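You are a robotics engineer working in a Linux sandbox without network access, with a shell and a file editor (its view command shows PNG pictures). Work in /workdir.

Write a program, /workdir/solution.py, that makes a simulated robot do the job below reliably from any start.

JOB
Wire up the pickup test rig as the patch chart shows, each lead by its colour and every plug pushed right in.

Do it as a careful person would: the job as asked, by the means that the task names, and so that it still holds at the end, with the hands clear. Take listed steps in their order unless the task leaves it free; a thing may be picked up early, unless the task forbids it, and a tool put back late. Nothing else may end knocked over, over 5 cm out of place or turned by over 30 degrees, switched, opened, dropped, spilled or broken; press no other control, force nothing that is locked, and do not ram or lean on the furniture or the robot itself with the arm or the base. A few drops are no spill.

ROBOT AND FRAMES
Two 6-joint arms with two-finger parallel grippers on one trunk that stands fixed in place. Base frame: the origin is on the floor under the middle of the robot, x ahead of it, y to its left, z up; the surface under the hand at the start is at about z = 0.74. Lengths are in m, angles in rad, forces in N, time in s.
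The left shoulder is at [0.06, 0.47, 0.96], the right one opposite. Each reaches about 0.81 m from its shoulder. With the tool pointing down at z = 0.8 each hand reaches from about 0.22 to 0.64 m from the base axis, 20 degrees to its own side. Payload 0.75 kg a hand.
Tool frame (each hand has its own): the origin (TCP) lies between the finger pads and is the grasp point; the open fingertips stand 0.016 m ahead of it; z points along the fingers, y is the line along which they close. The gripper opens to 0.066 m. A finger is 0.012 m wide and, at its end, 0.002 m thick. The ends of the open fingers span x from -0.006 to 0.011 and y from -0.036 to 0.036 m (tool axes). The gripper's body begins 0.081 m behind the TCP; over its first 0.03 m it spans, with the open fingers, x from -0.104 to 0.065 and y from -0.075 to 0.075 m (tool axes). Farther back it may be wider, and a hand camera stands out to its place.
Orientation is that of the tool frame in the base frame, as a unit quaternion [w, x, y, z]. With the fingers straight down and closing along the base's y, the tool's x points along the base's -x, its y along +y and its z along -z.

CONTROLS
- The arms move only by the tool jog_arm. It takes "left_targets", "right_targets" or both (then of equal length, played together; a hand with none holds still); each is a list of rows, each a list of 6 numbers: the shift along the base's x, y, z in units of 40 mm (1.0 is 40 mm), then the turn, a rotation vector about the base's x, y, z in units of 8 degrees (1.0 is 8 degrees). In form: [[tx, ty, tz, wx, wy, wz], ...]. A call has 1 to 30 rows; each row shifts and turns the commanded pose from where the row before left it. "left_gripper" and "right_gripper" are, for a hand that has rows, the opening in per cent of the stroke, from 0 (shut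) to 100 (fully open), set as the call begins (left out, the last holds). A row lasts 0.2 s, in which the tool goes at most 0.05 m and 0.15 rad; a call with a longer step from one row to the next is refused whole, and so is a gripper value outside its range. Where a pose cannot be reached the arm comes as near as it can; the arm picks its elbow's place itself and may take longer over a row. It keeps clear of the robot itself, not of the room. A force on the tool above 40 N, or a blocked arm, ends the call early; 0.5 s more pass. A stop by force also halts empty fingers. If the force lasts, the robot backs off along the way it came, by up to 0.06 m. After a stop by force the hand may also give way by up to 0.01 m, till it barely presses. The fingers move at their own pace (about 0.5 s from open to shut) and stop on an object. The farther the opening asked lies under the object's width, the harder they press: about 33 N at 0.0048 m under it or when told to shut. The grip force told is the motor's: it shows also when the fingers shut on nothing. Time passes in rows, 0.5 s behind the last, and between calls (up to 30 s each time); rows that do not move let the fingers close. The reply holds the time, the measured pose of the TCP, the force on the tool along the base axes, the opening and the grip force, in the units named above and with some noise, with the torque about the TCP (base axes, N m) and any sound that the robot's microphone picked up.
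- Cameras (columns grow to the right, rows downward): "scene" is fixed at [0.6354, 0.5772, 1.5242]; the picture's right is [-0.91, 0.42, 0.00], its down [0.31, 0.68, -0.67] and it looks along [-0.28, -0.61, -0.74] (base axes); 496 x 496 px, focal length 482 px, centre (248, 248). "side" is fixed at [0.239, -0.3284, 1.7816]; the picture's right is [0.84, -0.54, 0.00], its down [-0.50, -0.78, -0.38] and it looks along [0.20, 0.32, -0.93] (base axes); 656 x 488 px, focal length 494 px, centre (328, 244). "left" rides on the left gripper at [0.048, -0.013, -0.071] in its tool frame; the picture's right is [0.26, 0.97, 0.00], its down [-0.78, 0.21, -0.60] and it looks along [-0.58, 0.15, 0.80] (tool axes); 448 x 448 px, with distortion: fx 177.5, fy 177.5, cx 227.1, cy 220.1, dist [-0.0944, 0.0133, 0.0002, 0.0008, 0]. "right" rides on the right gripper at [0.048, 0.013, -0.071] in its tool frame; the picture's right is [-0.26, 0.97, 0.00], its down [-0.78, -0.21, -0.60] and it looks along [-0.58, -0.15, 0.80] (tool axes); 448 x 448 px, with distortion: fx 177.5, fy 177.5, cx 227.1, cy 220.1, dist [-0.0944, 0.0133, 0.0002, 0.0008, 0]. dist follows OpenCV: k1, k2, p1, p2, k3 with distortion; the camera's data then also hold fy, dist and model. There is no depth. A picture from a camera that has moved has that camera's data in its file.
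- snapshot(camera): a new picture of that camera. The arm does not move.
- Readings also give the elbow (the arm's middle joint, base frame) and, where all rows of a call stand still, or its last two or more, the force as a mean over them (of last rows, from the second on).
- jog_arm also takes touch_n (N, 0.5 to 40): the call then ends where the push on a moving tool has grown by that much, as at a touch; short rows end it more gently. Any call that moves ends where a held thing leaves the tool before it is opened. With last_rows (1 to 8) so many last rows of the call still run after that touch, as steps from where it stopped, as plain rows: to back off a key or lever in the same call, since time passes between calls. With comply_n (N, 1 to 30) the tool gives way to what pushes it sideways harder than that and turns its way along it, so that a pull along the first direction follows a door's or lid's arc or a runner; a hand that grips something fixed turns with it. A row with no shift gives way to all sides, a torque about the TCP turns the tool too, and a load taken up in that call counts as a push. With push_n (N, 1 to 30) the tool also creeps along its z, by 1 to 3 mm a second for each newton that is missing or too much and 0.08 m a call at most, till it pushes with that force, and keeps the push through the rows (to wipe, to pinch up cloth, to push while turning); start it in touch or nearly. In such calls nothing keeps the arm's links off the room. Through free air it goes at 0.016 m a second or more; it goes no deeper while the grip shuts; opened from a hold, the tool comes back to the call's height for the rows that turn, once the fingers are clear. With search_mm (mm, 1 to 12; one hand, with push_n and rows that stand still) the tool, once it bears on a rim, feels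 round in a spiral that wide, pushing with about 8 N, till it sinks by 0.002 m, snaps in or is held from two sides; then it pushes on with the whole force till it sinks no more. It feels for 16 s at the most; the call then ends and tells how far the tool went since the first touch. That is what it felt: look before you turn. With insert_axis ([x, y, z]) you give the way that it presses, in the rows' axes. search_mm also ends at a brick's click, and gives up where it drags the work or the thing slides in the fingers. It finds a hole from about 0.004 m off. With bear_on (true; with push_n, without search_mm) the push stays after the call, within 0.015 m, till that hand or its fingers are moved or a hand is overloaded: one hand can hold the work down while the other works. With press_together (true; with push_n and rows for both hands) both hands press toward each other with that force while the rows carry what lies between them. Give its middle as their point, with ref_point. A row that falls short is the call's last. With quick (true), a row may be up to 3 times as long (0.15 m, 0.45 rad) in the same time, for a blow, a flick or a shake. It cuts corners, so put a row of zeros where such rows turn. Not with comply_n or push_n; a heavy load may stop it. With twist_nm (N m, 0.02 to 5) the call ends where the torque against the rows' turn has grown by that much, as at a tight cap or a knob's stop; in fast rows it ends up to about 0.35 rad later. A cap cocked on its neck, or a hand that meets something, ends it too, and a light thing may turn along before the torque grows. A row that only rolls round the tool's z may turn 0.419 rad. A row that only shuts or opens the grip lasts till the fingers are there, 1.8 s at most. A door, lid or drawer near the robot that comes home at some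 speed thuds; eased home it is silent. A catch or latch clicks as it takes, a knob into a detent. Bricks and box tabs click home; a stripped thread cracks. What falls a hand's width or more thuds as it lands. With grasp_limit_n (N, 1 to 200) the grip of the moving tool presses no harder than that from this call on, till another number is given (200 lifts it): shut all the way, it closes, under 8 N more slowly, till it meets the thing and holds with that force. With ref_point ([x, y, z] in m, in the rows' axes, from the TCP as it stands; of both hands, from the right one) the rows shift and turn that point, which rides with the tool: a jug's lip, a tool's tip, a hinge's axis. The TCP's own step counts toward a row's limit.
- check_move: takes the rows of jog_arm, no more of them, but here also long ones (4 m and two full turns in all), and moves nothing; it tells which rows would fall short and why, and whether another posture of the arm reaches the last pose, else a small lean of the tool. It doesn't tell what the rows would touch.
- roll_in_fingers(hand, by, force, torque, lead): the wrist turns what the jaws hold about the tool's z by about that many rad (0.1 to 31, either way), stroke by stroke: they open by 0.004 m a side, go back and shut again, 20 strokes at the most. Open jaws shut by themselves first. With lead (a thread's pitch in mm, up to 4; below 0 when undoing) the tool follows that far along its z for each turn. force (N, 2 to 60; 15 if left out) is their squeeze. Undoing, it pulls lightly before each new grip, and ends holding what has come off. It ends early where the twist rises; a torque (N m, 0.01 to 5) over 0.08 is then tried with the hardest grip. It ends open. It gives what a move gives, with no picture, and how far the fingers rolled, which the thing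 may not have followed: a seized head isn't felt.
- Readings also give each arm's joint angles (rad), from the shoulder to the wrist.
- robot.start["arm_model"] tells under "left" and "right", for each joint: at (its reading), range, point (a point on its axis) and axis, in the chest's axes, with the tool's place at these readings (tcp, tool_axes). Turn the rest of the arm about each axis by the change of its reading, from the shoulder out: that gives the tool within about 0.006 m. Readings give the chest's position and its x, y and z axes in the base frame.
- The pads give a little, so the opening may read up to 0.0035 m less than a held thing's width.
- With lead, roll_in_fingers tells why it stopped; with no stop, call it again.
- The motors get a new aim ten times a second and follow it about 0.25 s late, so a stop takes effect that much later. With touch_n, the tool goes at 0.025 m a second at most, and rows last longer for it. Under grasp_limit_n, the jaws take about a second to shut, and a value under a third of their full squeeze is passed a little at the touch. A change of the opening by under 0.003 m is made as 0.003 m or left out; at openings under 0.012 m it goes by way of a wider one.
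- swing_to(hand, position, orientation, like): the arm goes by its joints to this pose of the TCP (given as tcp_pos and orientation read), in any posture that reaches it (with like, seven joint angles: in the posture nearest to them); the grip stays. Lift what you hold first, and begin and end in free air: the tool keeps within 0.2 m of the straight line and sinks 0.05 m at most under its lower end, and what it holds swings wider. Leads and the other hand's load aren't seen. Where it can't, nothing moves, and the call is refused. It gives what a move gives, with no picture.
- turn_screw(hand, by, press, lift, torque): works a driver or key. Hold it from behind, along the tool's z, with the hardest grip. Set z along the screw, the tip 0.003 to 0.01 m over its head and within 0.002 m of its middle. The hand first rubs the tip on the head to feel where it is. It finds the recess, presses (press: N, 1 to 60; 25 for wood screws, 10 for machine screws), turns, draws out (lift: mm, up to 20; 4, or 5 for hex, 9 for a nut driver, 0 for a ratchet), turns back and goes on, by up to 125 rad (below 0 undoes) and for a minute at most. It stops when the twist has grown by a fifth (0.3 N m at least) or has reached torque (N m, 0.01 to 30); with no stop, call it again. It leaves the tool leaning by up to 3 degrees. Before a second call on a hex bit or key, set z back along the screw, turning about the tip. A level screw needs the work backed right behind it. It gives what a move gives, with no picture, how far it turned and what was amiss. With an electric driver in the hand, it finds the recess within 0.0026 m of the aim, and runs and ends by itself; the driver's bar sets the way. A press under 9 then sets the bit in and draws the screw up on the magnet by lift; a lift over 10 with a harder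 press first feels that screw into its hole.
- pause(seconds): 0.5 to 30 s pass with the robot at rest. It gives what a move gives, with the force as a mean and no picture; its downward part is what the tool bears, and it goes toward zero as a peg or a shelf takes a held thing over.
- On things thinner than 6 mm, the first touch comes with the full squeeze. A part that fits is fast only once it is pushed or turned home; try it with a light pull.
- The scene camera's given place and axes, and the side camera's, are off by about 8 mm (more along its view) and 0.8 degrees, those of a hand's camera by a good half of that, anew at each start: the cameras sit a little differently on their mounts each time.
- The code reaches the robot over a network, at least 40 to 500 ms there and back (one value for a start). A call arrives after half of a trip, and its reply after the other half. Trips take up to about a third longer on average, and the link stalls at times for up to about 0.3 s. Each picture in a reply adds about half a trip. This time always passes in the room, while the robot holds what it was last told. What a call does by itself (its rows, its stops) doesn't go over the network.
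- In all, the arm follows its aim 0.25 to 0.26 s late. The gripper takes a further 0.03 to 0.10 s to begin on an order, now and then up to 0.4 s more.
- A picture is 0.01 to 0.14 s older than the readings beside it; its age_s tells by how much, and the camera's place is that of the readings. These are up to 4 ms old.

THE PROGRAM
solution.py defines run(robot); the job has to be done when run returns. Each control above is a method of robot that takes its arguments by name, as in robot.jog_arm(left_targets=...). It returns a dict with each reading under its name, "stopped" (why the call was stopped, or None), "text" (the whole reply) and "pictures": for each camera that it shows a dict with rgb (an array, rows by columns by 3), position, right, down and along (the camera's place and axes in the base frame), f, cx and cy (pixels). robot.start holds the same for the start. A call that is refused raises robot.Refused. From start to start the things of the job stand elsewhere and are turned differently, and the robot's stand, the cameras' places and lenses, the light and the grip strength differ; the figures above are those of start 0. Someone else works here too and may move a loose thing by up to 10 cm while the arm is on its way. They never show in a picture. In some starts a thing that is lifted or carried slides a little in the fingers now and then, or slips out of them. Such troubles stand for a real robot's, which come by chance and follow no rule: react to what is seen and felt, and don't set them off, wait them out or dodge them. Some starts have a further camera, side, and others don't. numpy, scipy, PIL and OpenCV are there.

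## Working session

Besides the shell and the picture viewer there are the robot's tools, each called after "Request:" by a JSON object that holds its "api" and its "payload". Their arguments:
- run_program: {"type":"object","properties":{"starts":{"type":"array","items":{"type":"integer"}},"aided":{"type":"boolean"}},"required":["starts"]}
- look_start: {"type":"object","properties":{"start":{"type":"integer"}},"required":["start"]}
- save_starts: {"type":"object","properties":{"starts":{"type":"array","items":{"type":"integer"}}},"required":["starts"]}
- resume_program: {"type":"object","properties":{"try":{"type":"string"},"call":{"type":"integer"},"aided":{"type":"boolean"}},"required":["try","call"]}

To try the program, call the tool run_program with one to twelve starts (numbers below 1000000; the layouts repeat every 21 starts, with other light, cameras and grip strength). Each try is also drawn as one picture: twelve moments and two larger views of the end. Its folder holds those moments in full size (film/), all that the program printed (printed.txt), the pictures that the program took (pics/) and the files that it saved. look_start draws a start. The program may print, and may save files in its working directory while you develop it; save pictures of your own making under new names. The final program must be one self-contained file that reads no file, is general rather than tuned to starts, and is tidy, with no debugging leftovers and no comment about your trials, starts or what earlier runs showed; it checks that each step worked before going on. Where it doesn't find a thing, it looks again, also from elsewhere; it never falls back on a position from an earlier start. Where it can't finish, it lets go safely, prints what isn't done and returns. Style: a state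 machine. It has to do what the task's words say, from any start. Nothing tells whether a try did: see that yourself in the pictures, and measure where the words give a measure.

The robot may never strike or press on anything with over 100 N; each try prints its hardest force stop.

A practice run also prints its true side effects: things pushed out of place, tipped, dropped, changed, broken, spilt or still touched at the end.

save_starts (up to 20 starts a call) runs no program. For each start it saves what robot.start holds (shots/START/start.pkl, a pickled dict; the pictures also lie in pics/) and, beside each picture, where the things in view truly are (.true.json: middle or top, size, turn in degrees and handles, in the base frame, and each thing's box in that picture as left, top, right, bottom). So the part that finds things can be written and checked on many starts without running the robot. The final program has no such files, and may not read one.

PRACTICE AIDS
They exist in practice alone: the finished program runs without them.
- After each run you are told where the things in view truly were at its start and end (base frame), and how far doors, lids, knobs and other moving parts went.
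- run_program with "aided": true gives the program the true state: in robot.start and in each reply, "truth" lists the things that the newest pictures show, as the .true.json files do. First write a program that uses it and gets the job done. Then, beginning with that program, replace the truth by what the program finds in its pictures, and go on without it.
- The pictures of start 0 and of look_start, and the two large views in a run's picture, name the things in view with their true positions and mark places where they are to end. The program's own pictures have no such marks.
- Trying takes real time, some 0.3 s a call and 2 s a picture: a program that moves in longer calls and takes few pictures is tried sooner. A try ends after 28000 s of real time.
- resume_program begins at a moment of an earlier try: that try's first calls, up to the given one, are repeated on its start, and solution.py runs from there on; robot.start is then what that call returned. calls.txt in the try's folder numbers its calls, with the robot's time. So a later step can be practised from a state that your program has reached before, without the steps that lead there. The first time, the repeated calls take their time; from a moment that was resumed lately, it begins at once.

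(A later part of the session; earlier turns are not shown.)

```bash
cd /workdir && cat src/e_leads.py src/d_room.py
```

```text
# ---------------------------------------------------------------- the leads
# Along a plug, from the middle of its barrel toward the pin.

PIN_TIP, PLUG_TAIL, PLUG_RADIUS, PIN_LENGTH = 0.026, -0.022, 0.006, 0.014
CORD_RADIUS = 0.002
PLUG_PARTS = ((-0.012, 0.012, PLUG_RADIUS), (-0.017, -0.012, 0.0036), (-0.023, -0.017, 0.003))
PIN = (0.012, PIN_TIP - 0.002, 0.0016)
HUES = {"red": (2, 0.3), "yellow": (49, 0.26), "green": (132, 0.23), "blue": (-136, 0.26), "purple": (-84, 0.16)}


def outline_mask(camera, points, grow=0):
    mask = np.zeros(camera.rgb.shape[:2], np.uint8)
    points = points[(points - camera.place) @ camera.axes[:, 2] > 0.01]
    if len(points) > 2:
        hull = cv2.convexHull(camera.project(points).clip(-2000, 2000).round().astype(np.int32))
        cv2.fillConvexPoly(mask, hull, 1)
    return cv2.dilate(mask, np.ones((2 * grow + 1,) * 2, np.uint8)) > 0


def box_mask(eye, rays, middle, axes, half):
    """Which of the rays from eye meet a box."""
    near, far = 0, np.inf
    for axis, size in zip(axes.T, half):
        pace = 1 / (rays @ axis + 1e-12)
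        centre, reach = (middle - eye) @ axis * pace, size * abs(pace)
        near, far = np.maximum(near, centre - reach), np.minimum(far, centre + reach)
    return near < far


class View:
    """A hand's picture, balanced on the grey table, with a map of each lead's colour."""

    def __init__(self, camera, room):
        self.camera, self.maps = camera, {}
        self.height = camera.place[2] - room.table
        rays = camera.all_rays()
        ground = camera.on_level_rays(rays, room.table)
        x, y, _ = room.to_panel(camera.on_level_rays(rays, room.origin[2])).astype(np.float32).transpose(2, 0, 1)
        self.printed = cv2.remap(PRINT_MARGIN, 239.5 - 1000 * y, 149.5 - 1000 * x, cv2.INTER_NEAREST) > 0
        self.fingers = outline_mask(camera, camera.fingers[0], 1) | outline_mask(camera, camera.fingers[1], 1)
        shut = norm(camera.fingers[0][0] - camera.fingers[1][0]) < 0.016
        self.shaded = outline_mask(camera, np.vstack(camera.fingers), 1) & shut
        self.room, self.plugged = room, dict(room.plugged)
        self.boxes = {name: box_mask(camera.place, rays, middle, axes, half + 0.003 * (name != "rig"))
                      for name, (middle, axes, half) in room.hard.boxes.items() if name != "table"}
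        self.hidden = self.region("pickups", "chart", "stand", "trimmer")
        self.panel = self.region("rig")
        inner = (abs(x) < RIG_HALF[0] - 0.003) & (abs(y) < RIG_HALF[1] - 0.012)
        self.inner_panel = self.panel & inner & ~self.hidden & ~self.fingers
        self.on_table = (rays[..., 2] < -0.2) & (abs(ground[..., :2] - (0.55, -0.05)) < (0.33, 0.6)).all(-1)
        rgb = cv2.GaussianBlur(camera.rgb.astype(np.float32), (0, 0), 0.7)
        grey = self.on_table & ~(self.hidden | self.panel | self.fingers)
        grey = rgb[grey if grey.sum() > 500 else ~self.fingers]
        self.grey = float(np.median(grey))
        self.rgb = rgb / np.median((grey + 1) / (grey + 1).mean(1, keepdims=True), 0)
        share = self.rgb / (self.rgb.sum(-1, keepdims=True) + 0.15 * self.grey)
        chroma = share @ np.array([1, -0.5 + 0.866j, -0.5 - 0.866j])
        self.hue, self.saturation = np.angle(chroma), abs(chroma)

    def region(self, *names):
        """The pixels of the room's boxes whose names begin so."""
        return np.any([mask for name, mask in self.boxes.items() if name.startswith(names)] + [self.fingers & False], 0)

    def decoys(self, colour):
        """The pixels where something other than a loose plug has this colour."""
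        plugged = self.region(*(name for name in self.plugged if self.plugged[name] == colour))
        if colour == "white":
            return plugged | self.hidden | self.printed | self.shaded
        return plugged | self.region(*{"blue": ["trimmer"], "yellow": ["pickups"]}.get(colour, ()))

    def lightness(self):
        """The logarithm of how much lighter each pixel is than the table round it; on the dark rig, half of that."""
        light = np.log((self.rgb.mean(-1) + 1) / (self.grey + 1)).astype(np.float32)
        size = int(np.clip(0.022 * self.camera.focal[0] / self.height, 15, 45))

        def above(ground, contrast):
            for _ in range(3):
                sums = cv2.blur(cv2.blur(np.dstack([light * ground, ground]), (size, size)), (size, size))
                excess = (light - sums[..., 0] / (sums[..., 1] + 0.02)) / contrast
                ground = ground & (excess < 0.13)
            return excess

        table = (light > np.where(self.fingers, -0.35, -0.6)) & (self.saturation < 0.05) & ~self.panel & ~self.hidden
        return np.where(self.inner_panel, above(self.inner_panel & ~self.printed, 2), above(table, 1))

    def colour_map(self, colour):
        """From 0 to 1, how much each pixel looks like this lead."""
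        if colour not in self.maps:
            if colour == "white":
                score = (self.lightness() - 0.06) / 0.28 * np.clip((0.09 - self.saturation) / 0.04, 0, 1)
            else:
                hue, saturation = HUES[colour]
                off = np.degrees(abs(wrap(self.hue - rad(hue))))
                score = (self.saturation / saturation - 0.15) / 0.7 * np.clip((17 - off) / 7, 0, 1)
            self.maps[colour] = (np.clip(score, 0, 1) * ~self.decoys(colour)).astype(np.float32)
        return self.maps[colour]

    def evidence(self, colour):
        """The colour's map, and as a second channel the weight of each pixel: none where something else covers it."""
        if (colour, "weighted") not in self.maps:
            others = sum(self.colour_map(other) for other in HUES if other != colour)
            weight = np.clip(1 - 2 * others, 0, 1) * ~self.decoys(colour)
            self.maps[colour, "weighted"] = np.dstack([self.colour_map(colour), weight]).astype(np.float32)
        return self.maps[colour, "weighted"]

    def clutter(self, points):
        """How much of the leads' colours there is at these points, from 0 to 1."""
        maps = [self.colour_map(colour) for colour in (*HUES, "white")]
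        return float(sum(self.camera.sample(points[None], image) for image in maps).mean())

    def cord_beside(self, colour, hole, yaw):
        """How far to the left of a socket a cord lies on the panel, for a hand that faces yaw."""
        offsets = np.arange(-0.03, 0.0301, 0.001)
        heights = np.array([0.001, 0.003, 0.005])
        points = hole + offsets[:, None] * heading(yaw + np.pi / 2) + heights[:, None, None] * UP
        profile = np.convolve(self.camera.sample(points, self.colour_map(colour)).mean(0), np.ones(3) / 3, "same")
        return min(offsets[profile > np.median(profile) + 0.45], key=abs, default=np.inf)

    def signal(self, colour):
        """A picture in which a plug of this colour is bright."""
        if colour == "white":
            return self.rgb.mean(-1)
        return self.rgb @ np.cos(rad(HUES[colour][0] - np.array([0, 120, 240])))

    def gap(self, colour, hole):
        """How high over its socket the lower edge of a standing plug's barrel shows."""
        toward = self.camera.place - hole
        bearing = np.arctan2(toward[1], toward[0])
        rim = [hole + PLUG_RADIUS * heading(bearing + turn) for turn in np.linspace(-0.9, 0.9, 11)]
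        heights = np.arange(-0.002, 0.013, 0.00025)
        pixels = self.camera.project(rim + heights[:, None, None] * UP)
        profile = np.median(map_coordinates(self.signal(colour), pixels.T[::-1], order=1), axis=0)
        rises = np.array([profile[k + 8:k + 18].min() - profile[k] for k in range(len(heights) - 18)])
        first = np.argmax(rises > 0.5 * rises.max())
        return max(heights[first + rises[first:first + 7].argmax()], 0)

    def blobs(self, colour):
        """Where this colour is as thick as a barrel, as points at the height of a lying plug; thickest first."""
        room, mask = self.room, (self.colour_map(colour) > 0.45) & ~self.region("chart", "stand")
        mask = cv2.morphologyEx(mask.astype(np.uint8), cv2.MORPH_CLOSE, np.ones((3, 3), np.uint8))
        radius = cv2.GaussianBlur(cv2.distanceTransform(mask, cv2.DIST_L2, 5), (0, 0), 1)
        thickest = radius == cv2.dilate(radius, np.ones((7, 7), np.uint8))
        peaks = np.argwhere(thickest & (radius > 1.5) & (self.on_table | self.panel))
        found = []
        for i, j in peaks:
            point = self.camera.on_level([j, i], room.table + PLUG_RADIUS + RIG_HEIGHT * self.panel[i, j])
            depth = (point - self.camera.place) @ self.camera.axes[:, 2]
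            found.append((radius[i, j] * depth / self.camera.focal[0], point))
        points = []
        for thickness, point in sorted(found, key=lambda blob: -blob[0]):
            if 0.0032 < thickness < 0.02 and all(norm(point - other) > 0.015 for other in points):
                points.append(point)
        return points

    def cord_pieces(self, colour, plugs):
        """Straight pieces of a cord that lies on the table round its plugs."""
        x, y, _ = plugs[0].middle
        points = plane_grid(x - 0.16, x + 0.16, y - 0.16, y + 0.16, self.room.table + CORD_RADIUS, 0.001)
        seen = self.camera.sample(points, self.colour_map(colour) * ~self.panel) * self.camera.sees(points)
        angles, turns = rad(np.arange(0, 180, 10)), []
        offsets = plane_grid(-0.012, 0.012, -0.012, 0.012, 0, 0.001)
        for angle in angles:
            along, across = abs(offsets @ heading(angle)), abs(offsets @ heading(angle + np.pi / 2))
            core, flanks = (along < 0.009) & (across < 0.0015), (along < 0.009) & (abs(across - 0.006) < 0.002)
            turns.append(cv2.filter2D(seen.astype(np.float32), -1, core / core.sum() - 2 * flanks / flanks.sum()))
        scores, pieces = np.max(turns, 0), []
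        for i, j in sorted(np.argwhere(scores > 0.4), key=lambda cell: -scores[tuple(cell)]):
            middle = points[i, j] + (PLUG_RADIUS - CORD_RADIUS) * UP
            if all(norm(middle - other.middle) > 0.02 for other in pieces + plugs):
                angle = angles[np.argmax([turn[i, j] for turn in turns])]
                pieces.append(CordPiece(middle, heading(angle), scores[i, j]))
        return pieces

    def likeness(self, colour, middles, directions, step):
        """For each of many poses of a plug, how well its outline correlates with the colour's map."""
        sight = middles - self.camera.place
        blur = (0.7 * norm(sight, axis=1) / self.camera.focal[0] + 0.2 * step)[:, None, None]
        sight = unit(sight)
        side = unit(np.cross(sight, directions))
        cosine = (sight * directions).sum(1)[:, None, None]
        sine = np.sqrt(np.maximum(1 - cosine ** 2, 1e-4))
        u = np.arange(-0.011, 0.01101, step)[None, :, None]
        ends = -0.0225 * sine - 0.004 * abs(cosine), 0.02 * sine + 0.01 * abs(cosine)
        v = np.linspace(*ends, int(0.046 / step), axis=2)[..., 0]
        outside = np.min([np.maximum(abs(u) - r, abs(v - (a + b) / 2 * sine) - (b - a) / 2 * sine
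                                     - abs(cosine) * np.sqrt(np.maximum(r * r - u * u, 0)))
                          for a, b, r in PLUG_PARTS + (PIN,) * (colour == "white")], 0)
        model = np.clip(0.5 - outside / (3 * blur), 0, 1).reshape(len(middles), -1)
        depth = np.clip(v / sine, PLUG_TAIL, 0.012) * cosine
        points = middles[:, None, None] + sum(length[..., None] * way[:, None, None] for length, way in
                                              ((u, side), (v, np.cross(side, sight)), (depth, sight)))
        seen, weight = self.camera.sample(points.reshape(len(middles), -1, 3), self.evidence(colour)).transpose(2, 0, 1)
        total = weight.sum(1, keepdims=True) + 1e-6
        seen, model = (a - (a * weight).sum(1, keepdims=True) / total for a in (seen, model))
        spread = ((seen * seen + 0.01) * weight).sum(1) * (model * model * weight).sum(1)
        return (seen * model * weight).sum(1) / np.sqrt(spread + 1e-9) * np.minimum(weight.mean(1) / 0.4, 1)

    def edges(self, colour, plug):
        """Rays to the two straight edges of a plug's barrel, and on which side of it each one is."""
        camera, sight = self.camera, plug.middle - self.camera.place
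        side, pixel = unit(np.cross(plug.direction, sight)), norm(sight) / camera.focal[0]
        signs, along = (a.ravel() for a in np.meshgrid((-1, 1), np.linspace(-0.0095, 0.0095, 14)))
        signal, steps = self.signal(colour), np.linspace(-3, 3, 25) * pixel
        radii = np.full(len(signs), PLUG_RADIUS)
        for _ in range(3):
            points = plug.at(along[:, None, None]) + (signs[:, None] * (radii[:, None] + steps))[..., None] * side
            profile = map_coordinates(signal, camera.project(points).T[::-1], order=1).T
            fall = np.maximum(-np.gradient(profile, axis=1), 0)
            weights = fall ** 3 * np.exp(-(steps / (2.5 * pixel)) ** 2) + 1e-9
            radii = radii + (weights * steps).sum(1) / weights.sum(1)
        strength = fall.max(1)
        good = (strength > 0.35 * np.median(strength)) & (abs(radii - PLUG_RADIUS) < 0.0008 + pixel)
        return unit(plug.at(along[:, None]) + (signs * radii)[:, None] * side - camera.place)[good], signs[good]


class Plug:
    """The middle of a plug's barrel, the way that its pin points, and how well the pictures bear that out.

    Its axes point toward the pin, across it as the fingers are to close (level, unless given) and away from the hand.
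    """

    least_width = 0.008

    def __init__(self, middle, direction, score=0.0, across=None):
        self.middle, self.direction, self.score = middle, direction, score
        away = unit(np.cross(direction, np.cross(direction, UP) + 1e-9 if across is None else across))
        self.axes = np.c_[direction, np.cross(away, direction), away]

    def rolled(self, angle):
        return type(self)(self.middle, self.direction, self.score, self.axes @ (0, np.cos(angle), np.sin(angle)))

    def in_frame(self, origin, axes):
        return type(self)((self.middle - origin) @ axes, self.direction @ axes, self.score, self.axes[:, 1] @ axes)

    def out_of_frame(self, origin, axes):
        return self.in_frame(-origin @ axes, axes.T)

    @property
    def yaw(self):
        return np.arctan2(self.direction[1], self.direction[0])

    @property
    def dip(self):
        return -np.arcsin(self.direction[2])

    def at(self, along):
        return self.middle + along * self.direction

    def refined(self, views, colour, spread, rounds=6):
        """The best-fitting pose nearby; spread holds the shifts along the plug's axes, its swing and its dip."""
        random, axes = np.random.default_rng(0), self.axes
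        mean, root = np.zeros(5), np.diag(spread)
        for _ in range(rounds):
            trials = mean + random.standard_normal((80, 5)) @ root
            trials[0] = mean
            middles = self.middle + trials[:, :3] @ axes.T
            directions = unit(self.direction + trials[:, 3:] @ axes[:, 1:].T)
            scores = np.mean([view.likeness(colour, middles, directions, 0.0012) for view in views], 0)
            best = trials[np.argsort(-scores)[:12]]
            root = np.linalg.qr(np.r_[(best - best.mean(0)) / 3, 0.35 * root], "r")
            mean = best.mean(0)
        direction = unit(self.direction + axes[:, 1:] @ mean[3:])
        return Plug(self.middle + axes @ mean[:3], direction, scores.max(), axes[:, 1])

    def sharpened(self, views, colour):
        """The same plug with its axis fitted to the edges of its barrel."""
        edges = [(view.camera.place, *view.edges(colour, self)) for view in views]

        def changed(x):
            across = self.axes[:, 1:]
            return Plug(self.middle + across @ x[:2], unit(self.direction + across @ x[2:4]), self.score, across[:, 0])

        def residuals(x):
            plug = changed(x)
            return np.concatenate([unit(np.cross(plug.direction, rays)) @ (eye - plug.middle) - signs * radius
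                                   for (eye, rays, signs), radius in zip(edges, PLUG_RADIUS + x[4:])])

        zero = np.zeros(4 + len(views))
        spread = [0.001, 0.001, 0.08, 0.08] + [0.0005] * len(views)
        return changed(robust_fit(residuals, zero, zero, spread, (5e-4, 3e-4, 2e-4, 2e-4))[0])


class CordPiece(Plug):
    """A piece of cord by which to take a lead, posed like a plug that lay there."""

    least_width = 0.0


def best_pose(views, colour, middles, directions):
    middles, directions = (np.array(column) for column in zip(*product(middles, directions)))
    scores = np.mean([view.likeness(colour, middles, directions, 0.0022) for view in views], 0)
    return Plug(middles[scores.argmax()], directions[scores.argmax()], scores.max())


def either_way(plug, *fit):
    """Refines a plug as it is and turned end for end, and returns the better."""
    best = max(plug.refined(*fit), Plug(plug.at(-0.003), -plug.direction).refined(*fit), key=lambda each: each.score)
    return Plug(best.middle, best.direction, best.score)


def lying_plug(view, colour, point):
    """The plug that best fits a blob of one view, taken to lie flat."""
    middles = point + 0.005 * np.array([(0, 0, 0), (1, 0, 0), (-1, 0, 0), (0, 1, 0), (0, -1, 0)])
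    plug = best_pose([view], colour, middles, [heading(k * np.pi / 12) for k in range(24)])
    return either_way(plug, [view], colour, (0.003, 0.002, 0, 0.12, 0), 4)


def spatial_plug(views, colour, point, table):
    """The plug that best fits a blob of the last view in all the views, however it lies or hangs."""
    eye = views[-1].camera.place
    heights = np.arange(table + 0.003, min(table + 0.13, eye[2] - 0.06), 0.003)
    line = eye + (point - eye) * ((heights - eye[2]) / (point[2] - eye[2]))[:, None]
    thick = np.min([view.camera.sample(line[None], cv2.blur(view.colour_map(colour), (7, 7)))[0] for view in views], 0)
    directions = [np.cos(dip) * heading(yaw) - np.sin(dip) * UP for dip in rad([-20, 0, 20, 40, 60, 80])
                  for yaw in np.linspace(0, 2 * np.pi, int(20 * np.cos(dip)) + 2)[1:]]
    plug = best_pose(views, colour, line[np.argsort(-thick)[:8]], directions)
    return either_way(plug, views, colour, (0.003, 0.002, 0.003, 0.15, 0.2), 7)


# ---------------------------------------------------------------- the room

class Boxes:
    """Named boxes, each given by its middle, its axes and its half sizes."""

    def __init__(self):
        self.boxes = {}

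    def put(self, name, middle, axes, half):
        self.boxes[name] = np.asarray(middle, float), axes, np.asarray(half, float)

    def distance(self, points, without=()):
        """How far each point is from the nearest box; below zero inside one."""
        boxes = [box for name, box in self.boxes.items() if name not in without]
        if not boxes:
            return np.ones(len(points))
        middles, axes, halves = (np.array(column) for column in zip(*boxes))
        beyond = abs((points - middles[:, None]) @ axes) - halves[:, None]
        return (norm(np.maximum(beyond, 0), axis=-1) + np.minimum(beyond.max(-1), 0)).min(0)

    def corners(self, name):
        middle, axes, half = self.boxes[name]
        return middle + (np.array(list(product((-1, 1), repeat=3))) * half) @ axes.T


LOOP_REACH = 0.125


class Room:
    """What the hands have to keep clear of: hard things, and the space where plugged-in cords stand."""

    def __init__(self, table):
        self.hard, self.soft = Boxes(), Boxes()
        self.hard.put("stand", (-0.2, 0, 0.79), np.eye(3), (0.375, 0.7, 0.05))
        for side in (-1, 1):
            self.hard.put(f"wall {side}", (0.6, 0.71 * side, 1), np.eye(3), (0.42, 0.1, 0.5))
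        self.update(np.array([0.5, -0.07, table + RIG_HEIGHT, 0.0]), {})

    def update(self, rig, plugged):
        """Places the rig and the plugs that stand in it."""
        self.origin, self.axes, self.yaw, self.table = rig[:3], rot_z(rig[3]), rig[3], rig[2] - RIG_HEIGHT
        self.plugged = plugged
        self.loops = [(self.socket(a) + self.socket(b)) / 2 + 0.034 * UP
                      for a, b in combinations(plugged, 2) if plugged[a] == plugged[b]]
        self.hard.put("table", (0.6, 0, self.table - 0.1), np.eye(3), (1, 1, 0.1))
        self.hard.put("rig", self.to_base((0, 0, -RIG_HEIGHT / 2)), self.axes, (*RIG_HALF, RIG_HEIGHT / 2))
        self.hard.put("pickups", self.to_base((0.07, 0, 0.009)), self.axes, (0.022, 0.185, 0.009))
        for number, place in enumerate(TRIMMERS):
            self.hard.put(f"trimmer {number}", self.to_base((*place, 0.003)), self.axes, (0.005, 0.005, 0.003))
        for name in SOCKETS:
            self.hard.boxes.pop(name, None)
            self.soft.boxes.pop(name, None)
            if name in plugged:
                self.hard.put(name, self.socket(name) + 0.02 * UP, self.axes, (0.006, 0.006, 0.02))
                self.soft.put(name, self.socket(name) + 0.06 * UP, self.axes, (0.03, 0.03, 0.06))

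    def add_chart(self, place, axes):
        """The chart's leaning board, and the upright leg behind it."""
        yaw = np.arctan2(axes[1, 0], axes[0, 0])
        self.hard.put("chart", place - axes @ (0.008, 0, 0.02), axes, (0.155, 0.215, 0.025))
        self.hard.put("chart leg", place + 0.105 * heading(yaw), rot_z(yaw), (0.02, 0.215, CHART_MIDDLE_HEIGHT))

    def with_plug(self, socket, colour):
        """The room as it will be with one more plug in."""
        room = deepcopy(self)
        room.update(np.r_[self.origin, self.yaw], {**self.plugged, socket: colour})
        return room

    def to_base(self, point):
        return self.origin + np.asarray(point) @ self.axes.T

    def to_panel(self, point):
        return (point - self.origin) @ self.axes

    def socket(self, name):
        return self.to_base((*SOCKETS[name], 0))

    def level(self, point):
        """The height of the surface under a point."""
        return self.table + RIG_HEIGHT * (abs(self.to_panel(point)[..., :2]) < RIG_HALF).all(-1)

    def clearance(self, arm, q, width, without=(), cargo=()):
        centres, radii = arm.spheres(q, width, cargo)
        return (self.hard.distance(centres, without) - radii).min()

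    def intrusion(self, arm, q, width, without=()):
        """How deep the hand is among the cords, summed over its spheres."""
        centres, radii = arm.spheres(q, width)
        return np.maximum(radii - self.soft.distance(centres, without), 0).sum()

    def snag(self, arm, q):
        """How far the hand's camera or motor, which can hook a cord, is within or under a plugged lead's loop."""
        place, axes = arm.forward(q)
        hooks = place + np.array([(0.054, 0.013 * arm.side, -0.079), (-0.1, 0, -0.111)]) @ axes.T
        offsets = [np.maximum((hook - loop) * (1, 1, 2), (-1, -1, 0)) for hook, loop in product(hooks, self.loops)]
        return max(LOOP_REACH - min(map(norm, offsets), default=1), 0)

    def in_sight(self, eye, target):
        return self.hard.distance(np.linspace(eye, target, 30)[:-2], SOCKETS).min() > 0

    def route(self, arm, start, goal, width, step, cargo=(), allowed=None):
        """The best of some paths that rise, cross over and come down again, or None."""
        p0, p1 = arm.forward(start)[0], arm.forward(goal)[0]
        least = min(self.clearance(arm, q, width, (), cargo) for q in (start, goal))
        routes = []
        for rise in (None, 0.0, 0.025, 0.05, 0.09, 0.14, 0.2):
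            stops = [start, goal]
            if rise is not None:
                height = max(p0[2], p1[2]) + rise
                stops[1:1] = [arm.placed(q, np.r_[p[:2], height]) for q, p in ((start, p0), (goal, p1))]
            if any(arm.slack(q) < -0.05 for q in stops[1:-1]):
                continue
            legs = [(a, b) for a, b in zip(stops, stops[1:]) if abs(a - b).max() > 1e-3]
            path = [q for a, b in legs for q in arm.blend(a, b, step)] or [goal]
            if allowed and not all(allowed(q) for q in path):
                continue
            if min(self.clearance(arm, q, width, (), cargo) for q in path) >= min(least - 0.002, 0.012):
                intrusion = sum(self.intrusion(arm, q, width) for q in path)
                routes.append((len(path) + 40 * intrusion, path))
                if intrusion == 0:
                    break
        return min(routes, key=lambda route: route[0])[1] if routes else None

    def viewpoint(self, arm, target, distances, slant_cost=None):
        """Joints from which the hand's camera has a free view of target, or None.

        slant_cost rates the direction from target to the camera.
        """
        here, poses = arm.joints, []
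        slants = [UP] + [unit(UP + lean * heading(k * np.pi / 4)) for lean in (0.3, 0.6, 1.0) for k in range(8)]
        for distance, slant in product(distances, slants):
            eye = target + distance * slant
            cost = 8 * distance + (slant_cost(slant) if slant_cost else 2 * (1 - slant[2]))
            if not self.in_sight(eye, target):
                continue
            for k in range(12):
                across = unit(np.cross(slant, heading(k * np.pi / 6)))
                axes = np.c_[np.cross(across, -slant), across, -slant] @ rot_y(0.2)
                q = arm.inverse(eye - axes @ arm.mount[0], axes)
                if arm.slack(q) > 0.15:
                    poses.append((cost + 0.25 * norm(q - here), q))
        best_cost, best = np.inf, None
        for cost, q in sorted(poses, key=lambda pose: pose[0]):
            if cost > best_cost:
                break
            if self.clearance(arm, q, STROKE) > 0.02 and norm(arm.forward(q)[0] - target) > 0.05:
                cost += 10 * self.intrusion(arm, q, STROKE) + 30 * self.snag(arm, q)
                if cost < best_cost:
                    best_cost, best = cost, q
        return best
```

```bash
cd /workdir && cat src/a_base.py src/dev.py; cat L.sh ld.py t45.py
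```

```text
"""Wires up the pickup test rig as its patch chart shows."""
from collections import Counter
from copy import deepcopy
from functools import lru_cache
from itertools import combinations, islice, product

import cv2
import numpy as np
from scipy.ndimage import map_coordinates
from scipy.optimize import least_squares
from scipy.spatial.transform import Rotation

# ---------------------------------------------------------------- geometry

UP = np.array([0.0, 0.0, 1.0])
rad = np.radians
norm = np.linalg.norm


def rot(vector):
    return cv2.Rodrigues(np.asarray(vector, float))[0]


def rotvec(matrix):
    return Rotation.from_matrix(matrix).as_rotvec()


def rot_y(angle):
    c, s = np.cos(angle), np.sin(angle)
    return np.array([[c, 0, s], [0, 1, 0], [-s, 0, c]])


def rot_z(angle):
    c, s = np.cos(angle), np.sin(angle)
    return np.array([[c, -s, 0], [s, c, 0], [0, 0, 1]])


def unit(vector):
    return vector / (norm(vector, axis=-1, keepdims=True) + 1e-12)


def wrap(angle):
    return (angle + np.pi) % (2 * np.pi) - np.pi


def heading(yaw):
    return np.array([np.cos(yaw), np.sin(yaw), 0.0])


def leaning(yaw, tilt):
    """Tool axes with the fingers tilted from straight down toward yaw, the camera underneath."""
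    return rot_z(yaw) @ rot_y(-tilt) @ np.diag([-1.0, 1.0, -1.0])


def plane_grid(x0, x1, y0, y1, z, step):
    """Points of a level plane, laid out as seen from above with x up and y to the left."""
    xs, ys = np.arange(x1, x0 - step / 2, -step), np.arange(y1, y0 - step / 2, -step)
    return np.stack(np.broadcast_arrays(xs[:, None], ys[None, :], z), -1)


class Camera:
    """A picture with its lens and its place."""

    lenses = {}

    def __init__(self, picture, place=None, axes=None):
        self.picture, self.rgb = picture, picture["rgb"]
        self.place = np.array(picture["position"], float) if place is None else place
        if axes is None:
            u, _, v = np.linalg.svd(np.array([picture["right"], picture["down"], picture["along"]], float).T)
            axes = u @ v
        self.axes = axes
        self.focal = np.array([picture["f"], picture.get("fy", picture["f"])])
        self.centre = np.array([picture["cx"], picture["cy"]]) - 0.5
        self.dist = np.array(picture.get("dist", np.zeros(5)), float)
        self.size = np.array(self.rgb.shape[1::-1])

    def moved(self, change):
        return Camera(self.picture, self.place + change[:3], rot(change[3:]) @ self.axes)

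    def in_frame(self, origin, axes):
        return Camera(self.picture, (self.place - origin) @ axes, axes.T @ self.axes)

    def distort(self, x, y):
        k1, k2, p1, p2, k3 = self.dist
        r = x * x + y * y
        gain = 1 + r * (k1 + r * (k2 + r * k3))
        return x * gain + 2 * p1 * x * y + p2 * (r + 2 * x * x), y * gain + p1 * (r + 2 * y * y) + 2 * p2 * x * y

    def project(self, points):
        local = (np.asarray(points) - self.place) @ self.axes
        depth = np.maximum(local[..., 2], 1e-4)
        x, y = self.distort(np.clip(local[..., 0] / depth, -4, 4), np.clip(local[..., 1] / depth, -4, 4))
        return np.stack([x, y], -1) * self.focal + self.centre

    def undistort(self, pixels):
        goal = (np.asarray(pixels, float) - self.centre) / self.focal
        x, y = goal[..., 0], goal[..., 1]
        for _ in range(20):
            a, b = self.distort(x, y)
            x, y = x + goal[..., 0] - a, y + goal[..., 1] - b
        return np.stack([x, y, np.ones_like(x)], -1)

    def all_rays(self):
        lens = (*self.focal, *self.centre, *self.dist, *self.size)
        if lens not in self.lenses:
            self.lenses[lens] = unit(self.undistort(np.stack(np.meshgrid(*map(np.arange, self.size)), -1)))
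        return self.lenses[lens] @ self.axes.T

    def on_level_rays(self, rays, z):
        return self.place + rays * ((z - self.place[2]) / np.minimum(rays[..., 2], -1e-3))[..., None]

    def on_level(self, pixels, z):
        return self.on_level_rays(unit(self.undistort(pixels)) @ self.axes.T, z)

    def sees(self, points, border=3):
        pixels = self.project(points)
        ahead = (np.asarray(points) - self.place) @ self.axes[:, 2] > 0.015
        return ahead & ((pixels > border) & (pixels < self.size - border - 1)).all(-1)

    def sample(self, points, image=None):
        pixels = self.project(points).astype(np.float32)
        return cv2.remap(self.rgb if image is None else image, pixels[..., 0], pixels[..., 1], cv2.INTER_LINEAR)


def robust_fit(residuals, start, prior, spread, scales):
    """Gauss-Newton with outlier weights; returns the parameters, their residuals and information."""
    x, stiffness = np.array(start, float), np.diag(1 / np.asarray(spread, float) ** 2)
    for scale in scales:
        r = residuals(x)
        jacobian = np.stack([(residuals(x + e) - r) / 1e-5 for e in np.eye(len(x)) * 1e-5], -1)
        weights = 1 / (scale * (1 + (r / scale) ** 2)) ** 2
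        information = jacobian.T @ (jacobian * weights[:, None]) + stiffness
        x -= np.linalg.solve(information, jacobian.T @ (weights * r) + stiffness @ (x - prior))
    return x, residuals(x), information



# ---- development harness
import pickle as _pk, os as _os, time as _tm
np.set_printoptions(precision=4,suppress=True,linewidth=200)
def say(*a):
    with open('log.txt','a') as f: print(f'[{Rec.n}]',*a,file=f)
class Rec:
    n=0
    def __init__(s,robot): s._r=robot; s.start=robot.start; s.Refused=robot.Refused
    def __getattr__(s,name):
        def f(**k):
            if _tm.time()-_t0>LIMIT: say('REAL TIME LIMIT'); raise SystemExit
            r=getattr(s._r,name)(**k); Rec.n+=1
            with open('calls.pkl','ab') as o: _pk.dump((Rec.n,name,k,{a:b for a,b in r.items() if a!='pictures'}),o)
            return r
        return f
def checkpoint(obj,link,tag=''):
    r=link.robot; link.robot=None
    _os.makedirs('ck',exist_ok=True); _pk.dump(obj,open(f'ck/{Rec.n}.pkl','wb')); link.robot=r; say('checkpoint',tag)
def keep(cam,tag,**extra):
    extra['armname']=cam.arm.name
    _os.makedirs('views',exist_ok=True)
    _pk.dump(dict(picture=cam.picture,place=cam.place,axes=cam.axes,**extra),open(f'views/{Rec.n:04d}_{tag}.pkl','wb'))
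    cv2.imwrite(f'views/{Rec.n:04d}_{tag}.png',cam.rgb[...,::-1])
import sys as _sys, types as _ty
_m=_ty.ModuleType('sol'); _sys.modules['sol']=_m
def _register():
    for k,v in list(globals().items()):
        if isinstance(v,type) and v.__module__==__name__: v.__module__='sol'; setattr(_m,k,v)
def restore(robot,path):
    _register()
    obj=_pk.load(open(path,'rb')); link=obj[0]; link.robot=Rec(robot); Rec.n=int(_os.path.basename(path)[:-4]); return obj
def shot(link,c,tag=''):
    cv2.imwrite(f'views/{Rec.n+1:04d}_{c}{tag}.png',link.call('snapshot',camera=c)['pictures'][c]['rgb'][...,::-1])
def show(job,p):
    return f'<{np.round(job.room.to_panel(p.middle)*1000,1)} yaw {np.degrees(wrap(p.yaw-job.room.yaw)):.0f} dip {np.degrees(p.dip):.1f} s {p.score:.2f}>'
LIMIT=600;DIAGNOSE=True
STOP=lambda job,state:False
def trace(job,state):
    global JOB; JOB=job
    say('==',state.__name__,job.colour,job.socket,job.arm.name,'t',job.link.reading['clock'],'real',round(_tm.time()-_t0),'cpu',round(_tm.process_time()),_tm.strftime('%H:%M:%S'))
    if state.__name__ in ('read_chart','survey','choose','carry','aim','regrip','lay_down','finish','take_up'):
        _register();l=job.link;r=l.robot;l.robot=None;l.reading.pop('pictures',None);v=job.views;job.views=None
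        _os.makedirs('ck',exist_ok=True);_pk.dump((l,job,state.__name__),open(f'ck/{Rec.n}.pkl','wb'));l.robot=r;job.views=v
    if STOP(job,state): raise SystemExit
_t0=_tm.time()
def begin(robot,ck=None):
    _register()
    try:
        if ck:
            l,job,state=restore(robot,'/workdir/runs/'+ck);job.run(getattr(job,state))
        else:
            job=Job(Rec(robot));job.run(job.start)
    except SystemExit: pass
    except Exception:
        import traceback;say(traceback.format_exc())

def DIAG(arm): return ''
def diag(arm):
    cam=arm.look();f=track_panel(JOB.calibration.on_panel(cam),(),(0.002,0.01))
    if not f: return 'lost'
    T=cam.axes@f[0].axes.T;ins=JOB.insertion
    hole=cam.place+T@(np.r_[SOCKETS[JOB.socket],0]-f[0].place)
    return f'dhole {np.round((hole-ins.hole)@ins.frame*1000,1)} drot {np.round(np.degrees(rotvec(T@JOB.room.axes.T))@ins.frame,1)}'
def truth(arm):
    r=arm.link.call('snapshot',camera=arm.name); ins=JOB.insertion
    cv2.imwrite(f'views/{Rec.n:04d}_push.png',r['pictures'][arm.name]['rgb'][...,::-1])
    t=r.get('truth'); t=t if isinstance(t,list) else t.get('things')
    p=min((x for x in t if x['name']==JOB.colour+' plug'),key=lambda x:norm(np.array(x['centre'])-ins.hole),default=None)
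    return p and (p['centre'],p['tilt'],p['yaw'],p['foot_top_z'])

def TAG():
    f=_sys._getframe(2);o=[]
    while f.f_code.co_name!='run': o.append(f.f_code.co_name);f=f.f_back
    return 'standing' if 'check_home' in o else o[-1]+('_across' if 'look_across' in o else '')
L () { echo "### $1"; awk -F'[][]' -v a=$2 -v b=$3 '$2>=a && $2<=b' runs/${R:-030}_start$1/log.txt | grep -v -E "${X:-== |\] push|places|sequels}" | cut -c1-${4:-210} | sed -E 's/ +/ /g'; }
pick () 
{ 
    ls runs/$1/views/*.png | awk -F/ -v a=$2 -v b=$3 '{n=substr($4,1,4)+0; if(n>=a&&n<=b)print}'
}
import sys,types,pickle,glob,numpy as np,cv2
src=''.join(open(f).read() for f in sorted(glob.glob('/workdir/src/[a-z]_*.py')))
S=types.ModuleType('sol');sys.modules['sol']=S;exec(compile(src,'sol','exec'),S.__dict__)
globals().update({k:v for k,v in S.__dict__.items() if not k.startswith('__')})
np.set_printoptions(precision=4,suppress=True,linewidth=200)
def view(f):
    d=pickle.load(open(f,'rb'));c=Camera(d['picture'],d['place'],d['axes']);c.extra=d;return c
def calls(run):
    f=open(run+'/calls.pkl','rb');o=[]
    while 1:
        try:o.append(pickle.load(f))
        except EOFError:return o
def V(f,room=None):
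    c=view(f);c.fingers=c.extra['fingers'];return View(c,room or c.extra['room'])
def VN(run,n): return V(glob.glob(f'/workdir/runs/{run}/views/{n:04d}*.pkl')[0])
from ld import *
S.say=lambda *a:None
l,job,state=pickle.load(open('runs/032_start31/ck/650.pkl','rb')) if glob.glob('runs/032_start31/ck/650.pkl') else pickle.load(open(sorted(glob.glob('runs/032_start31/ck/6[45]*.pkl'))[-1],'rb'))
room=job.room
P=Planner(room,job.arms,'VOLUME OUT','TONE IN',lambda:0)
print([(g.arm.name,round(np.degrees(g.tilt)),round(c,1)) for g,c in P.direct_grasps])
for x in (-0.115,-0.135,-0.165,-0.2):
  for skews in ((0,),(0.35,-0.35),(0.7,-0.7)):
    row=[]
    for yaw in range(-180,180,20):
        plug=Plug(room.to_base((x,-0.056,-0.036)),heading(room.yaw+rad(yaw)))
        c=[cost+P.grasp_cost(g2,r,q) for g,cost in P.direct_grasps for sk in skews for g2 in [Grasp(g.arm,g.tilt,skew=sk)] for r,q in g2.options(room,plug)]
        row.append(f'{min(c):4.1f}' if c else '  - ')
    print(x,skews[0],' '.join(row))
print('        ',' '.join(f'{y:4d}' for y in range(-180,180,20)))
```

```bash
cd /workdir && sed -n 1,330p src/c_arm.py
```

```text
# ---------------------------------------------------------------- the arms

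UPPER_ARM = np.array([0.0596, 0.0, 0.3])
FOREARM, HAND = 0.3, 0.1997
ROW_SHIFT, ROW_TURN = 0.04, rad(8)
JOINT_STIFFNESS = np.array([43.0, 265.0, 227.0, 30.0, 65.0, 10.0])
STROKE = 0.066


class Setback(Exception):
    """A step did not go as planned."""


class HardStop(Setback):
    """Something has held the hand back."""


def finger_sections():
    """Along a finger: z in the tool frame, half its breadth and its thickness."""
    z = np.array([0.015, 0.007, -0.002, -0.013, -0.025, -0.038, -0.052, -0.066])
    return z, np.interp(-z, [-0.016, 0.038, 0.052], [0.006, 0.027, 0.02]), np.minimum(0.002 + 0.44 * (0.015 - z), 0.026)


@lru_cache(None)
def hand_spheres(width, side):
    """Rows of x, y, z and radius in the tool frame, with a margin that grows from the fingertips back."""
    rows = [(k * (half - thick / 2), sign * (width + thick) / 2, z, thick / 2 + 0.07 * (0.015 - z))
            for z, half, thick in zip(*finger_sections()) for k in (-1, 0, 1) for sign in (-1, 1)]
    rows += [(0, y, -0.083, 0.027) for y in np.linspace(-0.06, 0.06, 7)]
    rows += [(x, y, z, 0.023) for x, z in ((-0.098, -0.111), (-0.078, -0.122)) for y in (-0.012, 0.012)]
    rows += [(-0.05, 0, -0.12, 0.022), (-0.012, 0, -0.11, 0.034), (0, 0, -0.15, 0.042), (0, 0, -0.2, 0.04)]
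    rows += [(0.054, 0.013 * side, -0.079, 0.015), (0.034, 0.013 * side, -0.083, 0.01)]
    return np.array(rows)


class Arm:
    """One arm: its calibrated kinematics, and moves that allow for the joints' friction.

    Joint vectors and poses are the true ones, that is the readings with the offsets added.
    """

    def __init__(self, link, name):
        self.link, self.name = link, name
        model = link.reading["arm_model"][name]
        self.side = np.sign(model["axis"][0][2])
        self.shoulder = np.array(model["point"][1]) + np.round(link.reading["chest position"], 2)
        self.limits = np.delete(model["range"], 2, 0).T
        self.offsets, self.mount_error = np.zeros(6), np.zeros(6)
        self.lag, self.aim, self.sent, self.trail = np.zeros(6), None, None, []
        self.pin_error = np.array([-0.0004, 0, 0.0004])
        place, axes = self.read_pose()
        camera = Camera(link.reading["pictures"][name]).in_frame(place, axes)
        self.mount = camera.place, camera.axes

    def chain(self, q):
        """A point on each joint's axis, the axes, and the tool's pose."""
        waist = rot_z(self.side * q[0])
        upper = waist @ rot_y(q[1])
        elbow = self.shoulder + upper @ UPPER_ARM
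        fore = upper @ rot_y(q[2])
        wrist = elbow + fore[:, 2] * FOREARM
        rolled = fore @ rot_z(self.side * q[3])
        axes = rolled @ rot_y(q[4]) @ rot_z(self.side * q[5])
        points = np.array([self.shoulder, self.shoulder, elbow, wrist, wrist, wrist])
        spins = np.array([self.side * UP, waist[:, 1], waist[:, 1],
                          self.side * fore[:, 2], rolled[:, 1], self.side * axes[:, 2]])
        return points, spins, wrist + axes[:, 2] * HAND, axes

    def forward(self, q):
        return self.chain(q)[2:]

    def jacobian(self, q):
        points, spins, place, _ = self.chain(q)
        return np.c_[np.cross(spins, place - points), spins].T

    def inverse(self, place, axes, near=None):
        """The joints for a tool pose, or None; with near, on the wrist's branch nearest to it."""
        reach = place - axes[:, 2] * HAND - self.shoulder
        upper, crook = norm(UPPER_ARM), np.arctan2(UPPER_ARM[0], UPPER_ARM[2])
        cosine = (reach @ reach - upper ** 2 - FOREARM ** 2) / (2 * upper * FOREARM)
        if abs(cosine) > 1:
            return None
        waist, bend = np.arctan2(reach[1], reach[0]), np.arccos(cosine)
        lift = np.arctan2(norm(reach[:2]), reach[2]) - np.arctan2(FOREARM * np.sin(bend), upper + FOREARM * cosine)
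        m = (rot_z(waist) @ rot_y(lift + bend)).T @ axes
        q = np.array([self.side * waist, lift - crook, bend + crook, self.side * np.arctan2(m[1, 2], m[0, 2]),
                      np.arccos(np.clip(m[2, 2], -1, 1)), self.side * np.arctan2(m[2, 1], -m[2, 0])])
        if near is None:
            return q
        flipped = np.r_[q[:3], q[3] + np.pi, -q[4], q[5] + np.pi]
        return min((near + wrap(each - near) for each in (q, flipped)), key=lambda each: norm(each - near))

    def slack(self, q):
        """How far the joints are from their stops, the stretched arm and the straight wrist."""
        if q is None:
            return -1.0
        return min((q - self.limits[0]).min(), (self.limits[1] - q).min(), q[2] - 0.4, abs(q[4]) - 0.1)

    def reading(self, what):
        return self.link.reading[f"{self.name}_{what}"]

    def read_pose(self):
        quaternion = np.roll(self.reading("orientation"), -1)
        return np.array(self.reading("tcp_pos")), Rotation.from_quat(quaternion).as_matrix()

    def read_joints(self, pose=None):
        """The joint readings, sharpened by the steadier reading of the tool's pose."""
        q = raw = np.delete(self.reading("joint angles"), 2)
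        place, axes = pose or self.read_pose()
        weights = np.repeat([5.0, 0.3], 3)
        for _ in range(2):
            at, turned = self.forward(q)
            jacobian = self.jacobian(q) * weights[:, None]
            error = np.r_[place - at, rotvec(axes @ turned.T)] * weights
            q = q + np.linalg.solve(jacobian.T @ jacobian + np.eye(6), jacobian.T @ error + raw - q)
        return q

    @property
    def joints(self):
        return self.read_joints() + self.offsets

    @property
    def pose(self):
        return self.forward(self.joints)

    def camera_pose(self, q, mount_error=None):
        error = self.mount_error if mount_error is None else mount_error
        place, axes = self.forward(q)
        return place + axes @ (self.mount[0] + error[:3]), axes @ rot(error[3:]) @ self.mount[1]

    def look(self):
        """A picture from the hand, with the camera's calibrated place; its joints are the read ones."""
        picture = self.link.call("snapshot", camera=self.name)["pictures"][self.name]
        given = Camera(picture)
        axes = given.axes @ self.mount[1].T
        q = self.read_joints((given.place - axes @ self.mount[0], axes))
        camera = Camera(picture, *self.camera_pose(q + self.offsets))
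        camera.arm, camera.joints = self, q
        camera.fingers = self.finger_outlines(*self.forward(q + self.offsets))
        return camera

    def finger_outlines(self, place, axes):
        width = self.reading("gripper_width")
        corners = np.array([(k * half, width / 2 + out * thick, z) for z, half, thick in zip(*finger_sections())
                            for k in (-1, 0, 1) for out in (0, 1)])
        return [place + (corners * [1, sign, 1]) @ axes.T for sign in (-1, 1)]

    def load(self, q):
        """The torque of the arm's own weight on the shoulder and the elbow."""
        points, spins, place, _ = self.chain(q)
        shoulder, elbow, wrist = points[1:4]
        masses = ((0.8, (shoulder + elbow) / 2), (0.9, (elbow + wrist) / 2), (0.7, (wrist + place) / 2))
        return [sum(9.81 * m * np.cross(UP, at - points[j]) @ spins[j] for m, at in masses[j - 1:]) for j in (1, 2)]

    def friction(self, q):
        """How far each joint's command runs ahead of it in a slow move."""
        shoulder, elbow = np.abs(self.load(q))
        return np.array([2.4, 9.5 + 1.1 * shoulder, 2.8 + elbow, 2.0, 5.5, 2.0]) / 1000

    def command(self, q, lag):
        shoulder, elbow = self.load(q)
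        sag = np.array([0, 0.002 * (shoulder - 6), 0.011 * (elbow - 1.3), 0, -0.012, 0])
        return self.forward(q - self.offsets + lag - sag)

    def send(self, poses, still=0, opening=None):
        """Commands these poses, one a row, and so many rows that stand still."""
        rows = []
        for place, axes in poses:
            shift, turn = place - self.sent[0], rotvec(axes @ self.sent[1].T)
            parts = int(max(norm(shift) / 0.048, norm(turn) / 0.145)) + 1
            rows += [list(np.r_[shift / ROW_SHIFT, turn / ROW_TURN] / parts)] * parts
            self.sent = place, axes
        rows += [[0.0] * 6] * still
        grip = {} if opening is None else {f"{self.name}_gripper": opening}
        for first in range(0, len(rows), 30):
            reply = self.link.call("jog_arm", **{f"{self.name}_targets": rows[first:first + 30]}, **grip)
            if reply["stopped"] or "out of reach" in reply["text"]:
                self.lag, reason = np.zeros(6), str(reply["stopped"] or "a pose was out of reach")
                raise (HardStop if "force" in reason or "blocked" in reason else Setback)(reason)

    def head(self, before, goal):
        """Takes goal as the aim, and lets the command of each joint that has to move run ahead by its friction."""
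        self.lag = np.where(abs(goal - before) > 2e-4, np.sign(goal - before) * self.friction(goal), self.lag)
        self.aim = goal

    def follow(self, path, again=False, **options):
        """Runs through joint vectors. With again it goes on from the last command, so that a move repeats exactly."""
        if not again:
            self.aim = self.joints
            self.sent = self.command(self.aim, self.lag)
        poses, self.trail = [], [self.aim, *path]
        for goal in path:
            self.head(self.aim, goal)
            poses.append(self.command(goal, self.lag))
        self.send(poses, **options)

    def retrace(self):
        """Goes some way back along the last move."""
        here, trail = self.pose[0], self.trail
        reached = np.argmin([norm(self.forward(q)[0] - here) for q in trail])
        self.follow(trail[reached::-1][:10], still=1)

    def press(self, path, forces, point):
        """Commands each joint vector of path, and as much beyond it as it takes to push with its force at point."""
        poses = []
        for before, goal, force in zip([path[0], *path], path, forces):
            points, spins = self.chain(goal)[:2]
            self.head(before, goal)
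            poses.append(self.command(goal, self.lag + np.cross(spins, point - points) @ force / JOINT_STIFFNESS))
        self.send(poses, still=1)

    def grip(self, opening):
        self.follow([], still=4, opening=opening)
        return self.reading("gripper_width")

    def placed(self, q, place):
        """Joints that put the tool at place with the wrist bent as in q, or None."""
        q = q.copy()
        for _ in range(12):
            error = place - self.forward(q)[0]
            if norm(error) < 2e-4:
                return q
            step = np.linalg.lstsq(self.jacobian(q)[:3, :3], error, rcond=None)[0]
            q[:3] += step / max(1, norm(step) / 0.3)
        return None

    def spaced(self, start, goal, step):
        """Evenly spaced joint vectors from start to goal, the start left out."""
        probes = [self.forward(q) for q in np.linspace(start, goal, 5)]
        longest = max(max(norm(b[0] - a[0]) / step, norm(rotvec(b[1] @ a[1].T)) / 0.13)
                      for a, b in zip(probes, probes[1:]))
        count = int(max(4 * longest, abs(goal - start).max() / 0.15)) + 1
        return list(np.linspace(start, goal, count + 1)[1:])

    def blend(self, start, goal, step):
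        """Like spaced, but with the tool on a straight line as far as the arm reaches it."""
        path, ends = self.spaced(start, goal, step), (self.forward(start)[0], self.forward(goal)[0])
        line = [self.placed(q, place) for q, place in zip(path, np.linspace(*ends, len(path) + 1)[1:])]
        return line if all(self.slack(q) > -0.05 for q in line) else path

    def line(self, start, place, axes=None, step=0.02):
        """Joint vectors that carry the tool along a line, turning evenly, or None where that is out of reach."""
        p0, r0 = self.forward(start)
        turn = np.zeros(3) if axes is None else rotvec(axes @ r0.T)
        count = int(max(norm(place - p0) / step, norm(turn) / 0.12)) + 1
        path = [start]
        for share in np.arange(1, count + 1) / count:
            q = self.inverse(p0 + share * (place - p0), rot(share * turn) @ r0, path[-1])
            if self.slack(q) < -0.05:
                return None
            path.append(q)
        return path[1:]

    def move(self, place, axes=None, step=0.02, **options):
        path = self.line(self.joints, place, axes, step)
        if path is None:
            raise Setback("a straight move was out of reach")
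        self.follow(path, **options)

    def locate(self, point):
        place, axes = self.pose
        return place + axes @ point

    def spheres(self, q, width, cargo=()):
        """Centres and radii of spheres that cover the hand, the forearm and the cargo, given in the tool frame."""
        points, _, place, axes = self.chain(q)
        hand = np.vstack([hand_spheres(round(width, 3), self.side), *cargo])
        forearm = np.linspace(points[3], points[2], 6)[1:]
        return np.r_[place + hand[:, :3] @ axes.T, forearm], np.r_[hand[:, 3], [0.04] * 5]


class Approach:
    """A straight way in for a point of the tool, starting back behind its goal.

    The hand swivels a little about that point on the way, so that no joint sticks. The way then repeats
    closely, and each pass aims off by what the one before it missed.
    """

    def __init__(self, arm, axes, point, back):
        self.arm, self.axes, self.point, self.back = arm, axes, point, back
        self.bias, self.miss, self.passes = np.zeros(3), np.zeros(3), 0
        inverse = np.linalg.pinv(arm.jacobian(arm.joints))
        swivels = [twist * UP + 0.045 * heading(k * np.pi / 6)
                   for twist in (-0.09, -0.05, 0.05, 0.09) for k in range(12)]
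        rates = abs(np.array([np.r_[back - np.cross(swivel, axes @ point), swivel] for swivel in swivels]) @ inverse.T)
        self.swivel = swivels[np.argmax(np.minimum(rates.min(1), 0.025) - 0.02 * rates.max(1))]

    def glide(self, goal, shares):
        """Passes through these shares of the way, 1 being its start and 0 the goal; returns how far off it ends."""
        arm, path = self.arm, [self.arm.joints]
        for share in shares:
            axes = rot(share * self.swivel) @ self.axes
            path.append(arm.inverse(goal + self.bias + share * self.back - axes @ self.point, axes, path[-1]))
            if path[-1] is None:
                raise Setback("an approach was out of reach")
        arm.follow(path[1:], again=self.passes > 0, still=1)
        return goal + shares[-1] * self.back - arm.locate(self.point)

    def line_up(self, goal, share, good):
        """Repeats the way as far as share, till good accepts the miss."""
        for _ in range(5):
            self.bias += np.clip(self.miss * (0.9 if self.passes == 1 else 0.7), -0.005, 0.005)
            self.miss = self.glide(goal, [1, *np.linspace(1, share, 5)])
            self.passes += 1
            if good(self.miss):
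                break
        return self.miss


class Link:
    """The robot, with its newest readings."""

    def __init__(self, robot):
        self.robot, self.reading = robot, dict(robot.start)
        self.snaps = 0

    def call(self, control, **arguments):
        reply = getattr(self.robot, control)(**arguments)
        self.reading.update({key: value for key, value in reply.items() if key != "pictures"})
        self.snaps += "snap" in str(reply.get("heard"))
        return reply


class Calibration:
    """Joint offsets, camera mounts and the rig's pose, fitted to the hands' views of the panel."""

    SPREAD = np.r_[0.03, 0.015, 0.015, 0.06, 0.04, 0.06, [0.005] * 3, [0.008] * 3]
    MODEL_NOISE = np.diag(np.repeat([0.0003, 0.0012], 3) ** 2)

    def __init__(self, arms, table):
```

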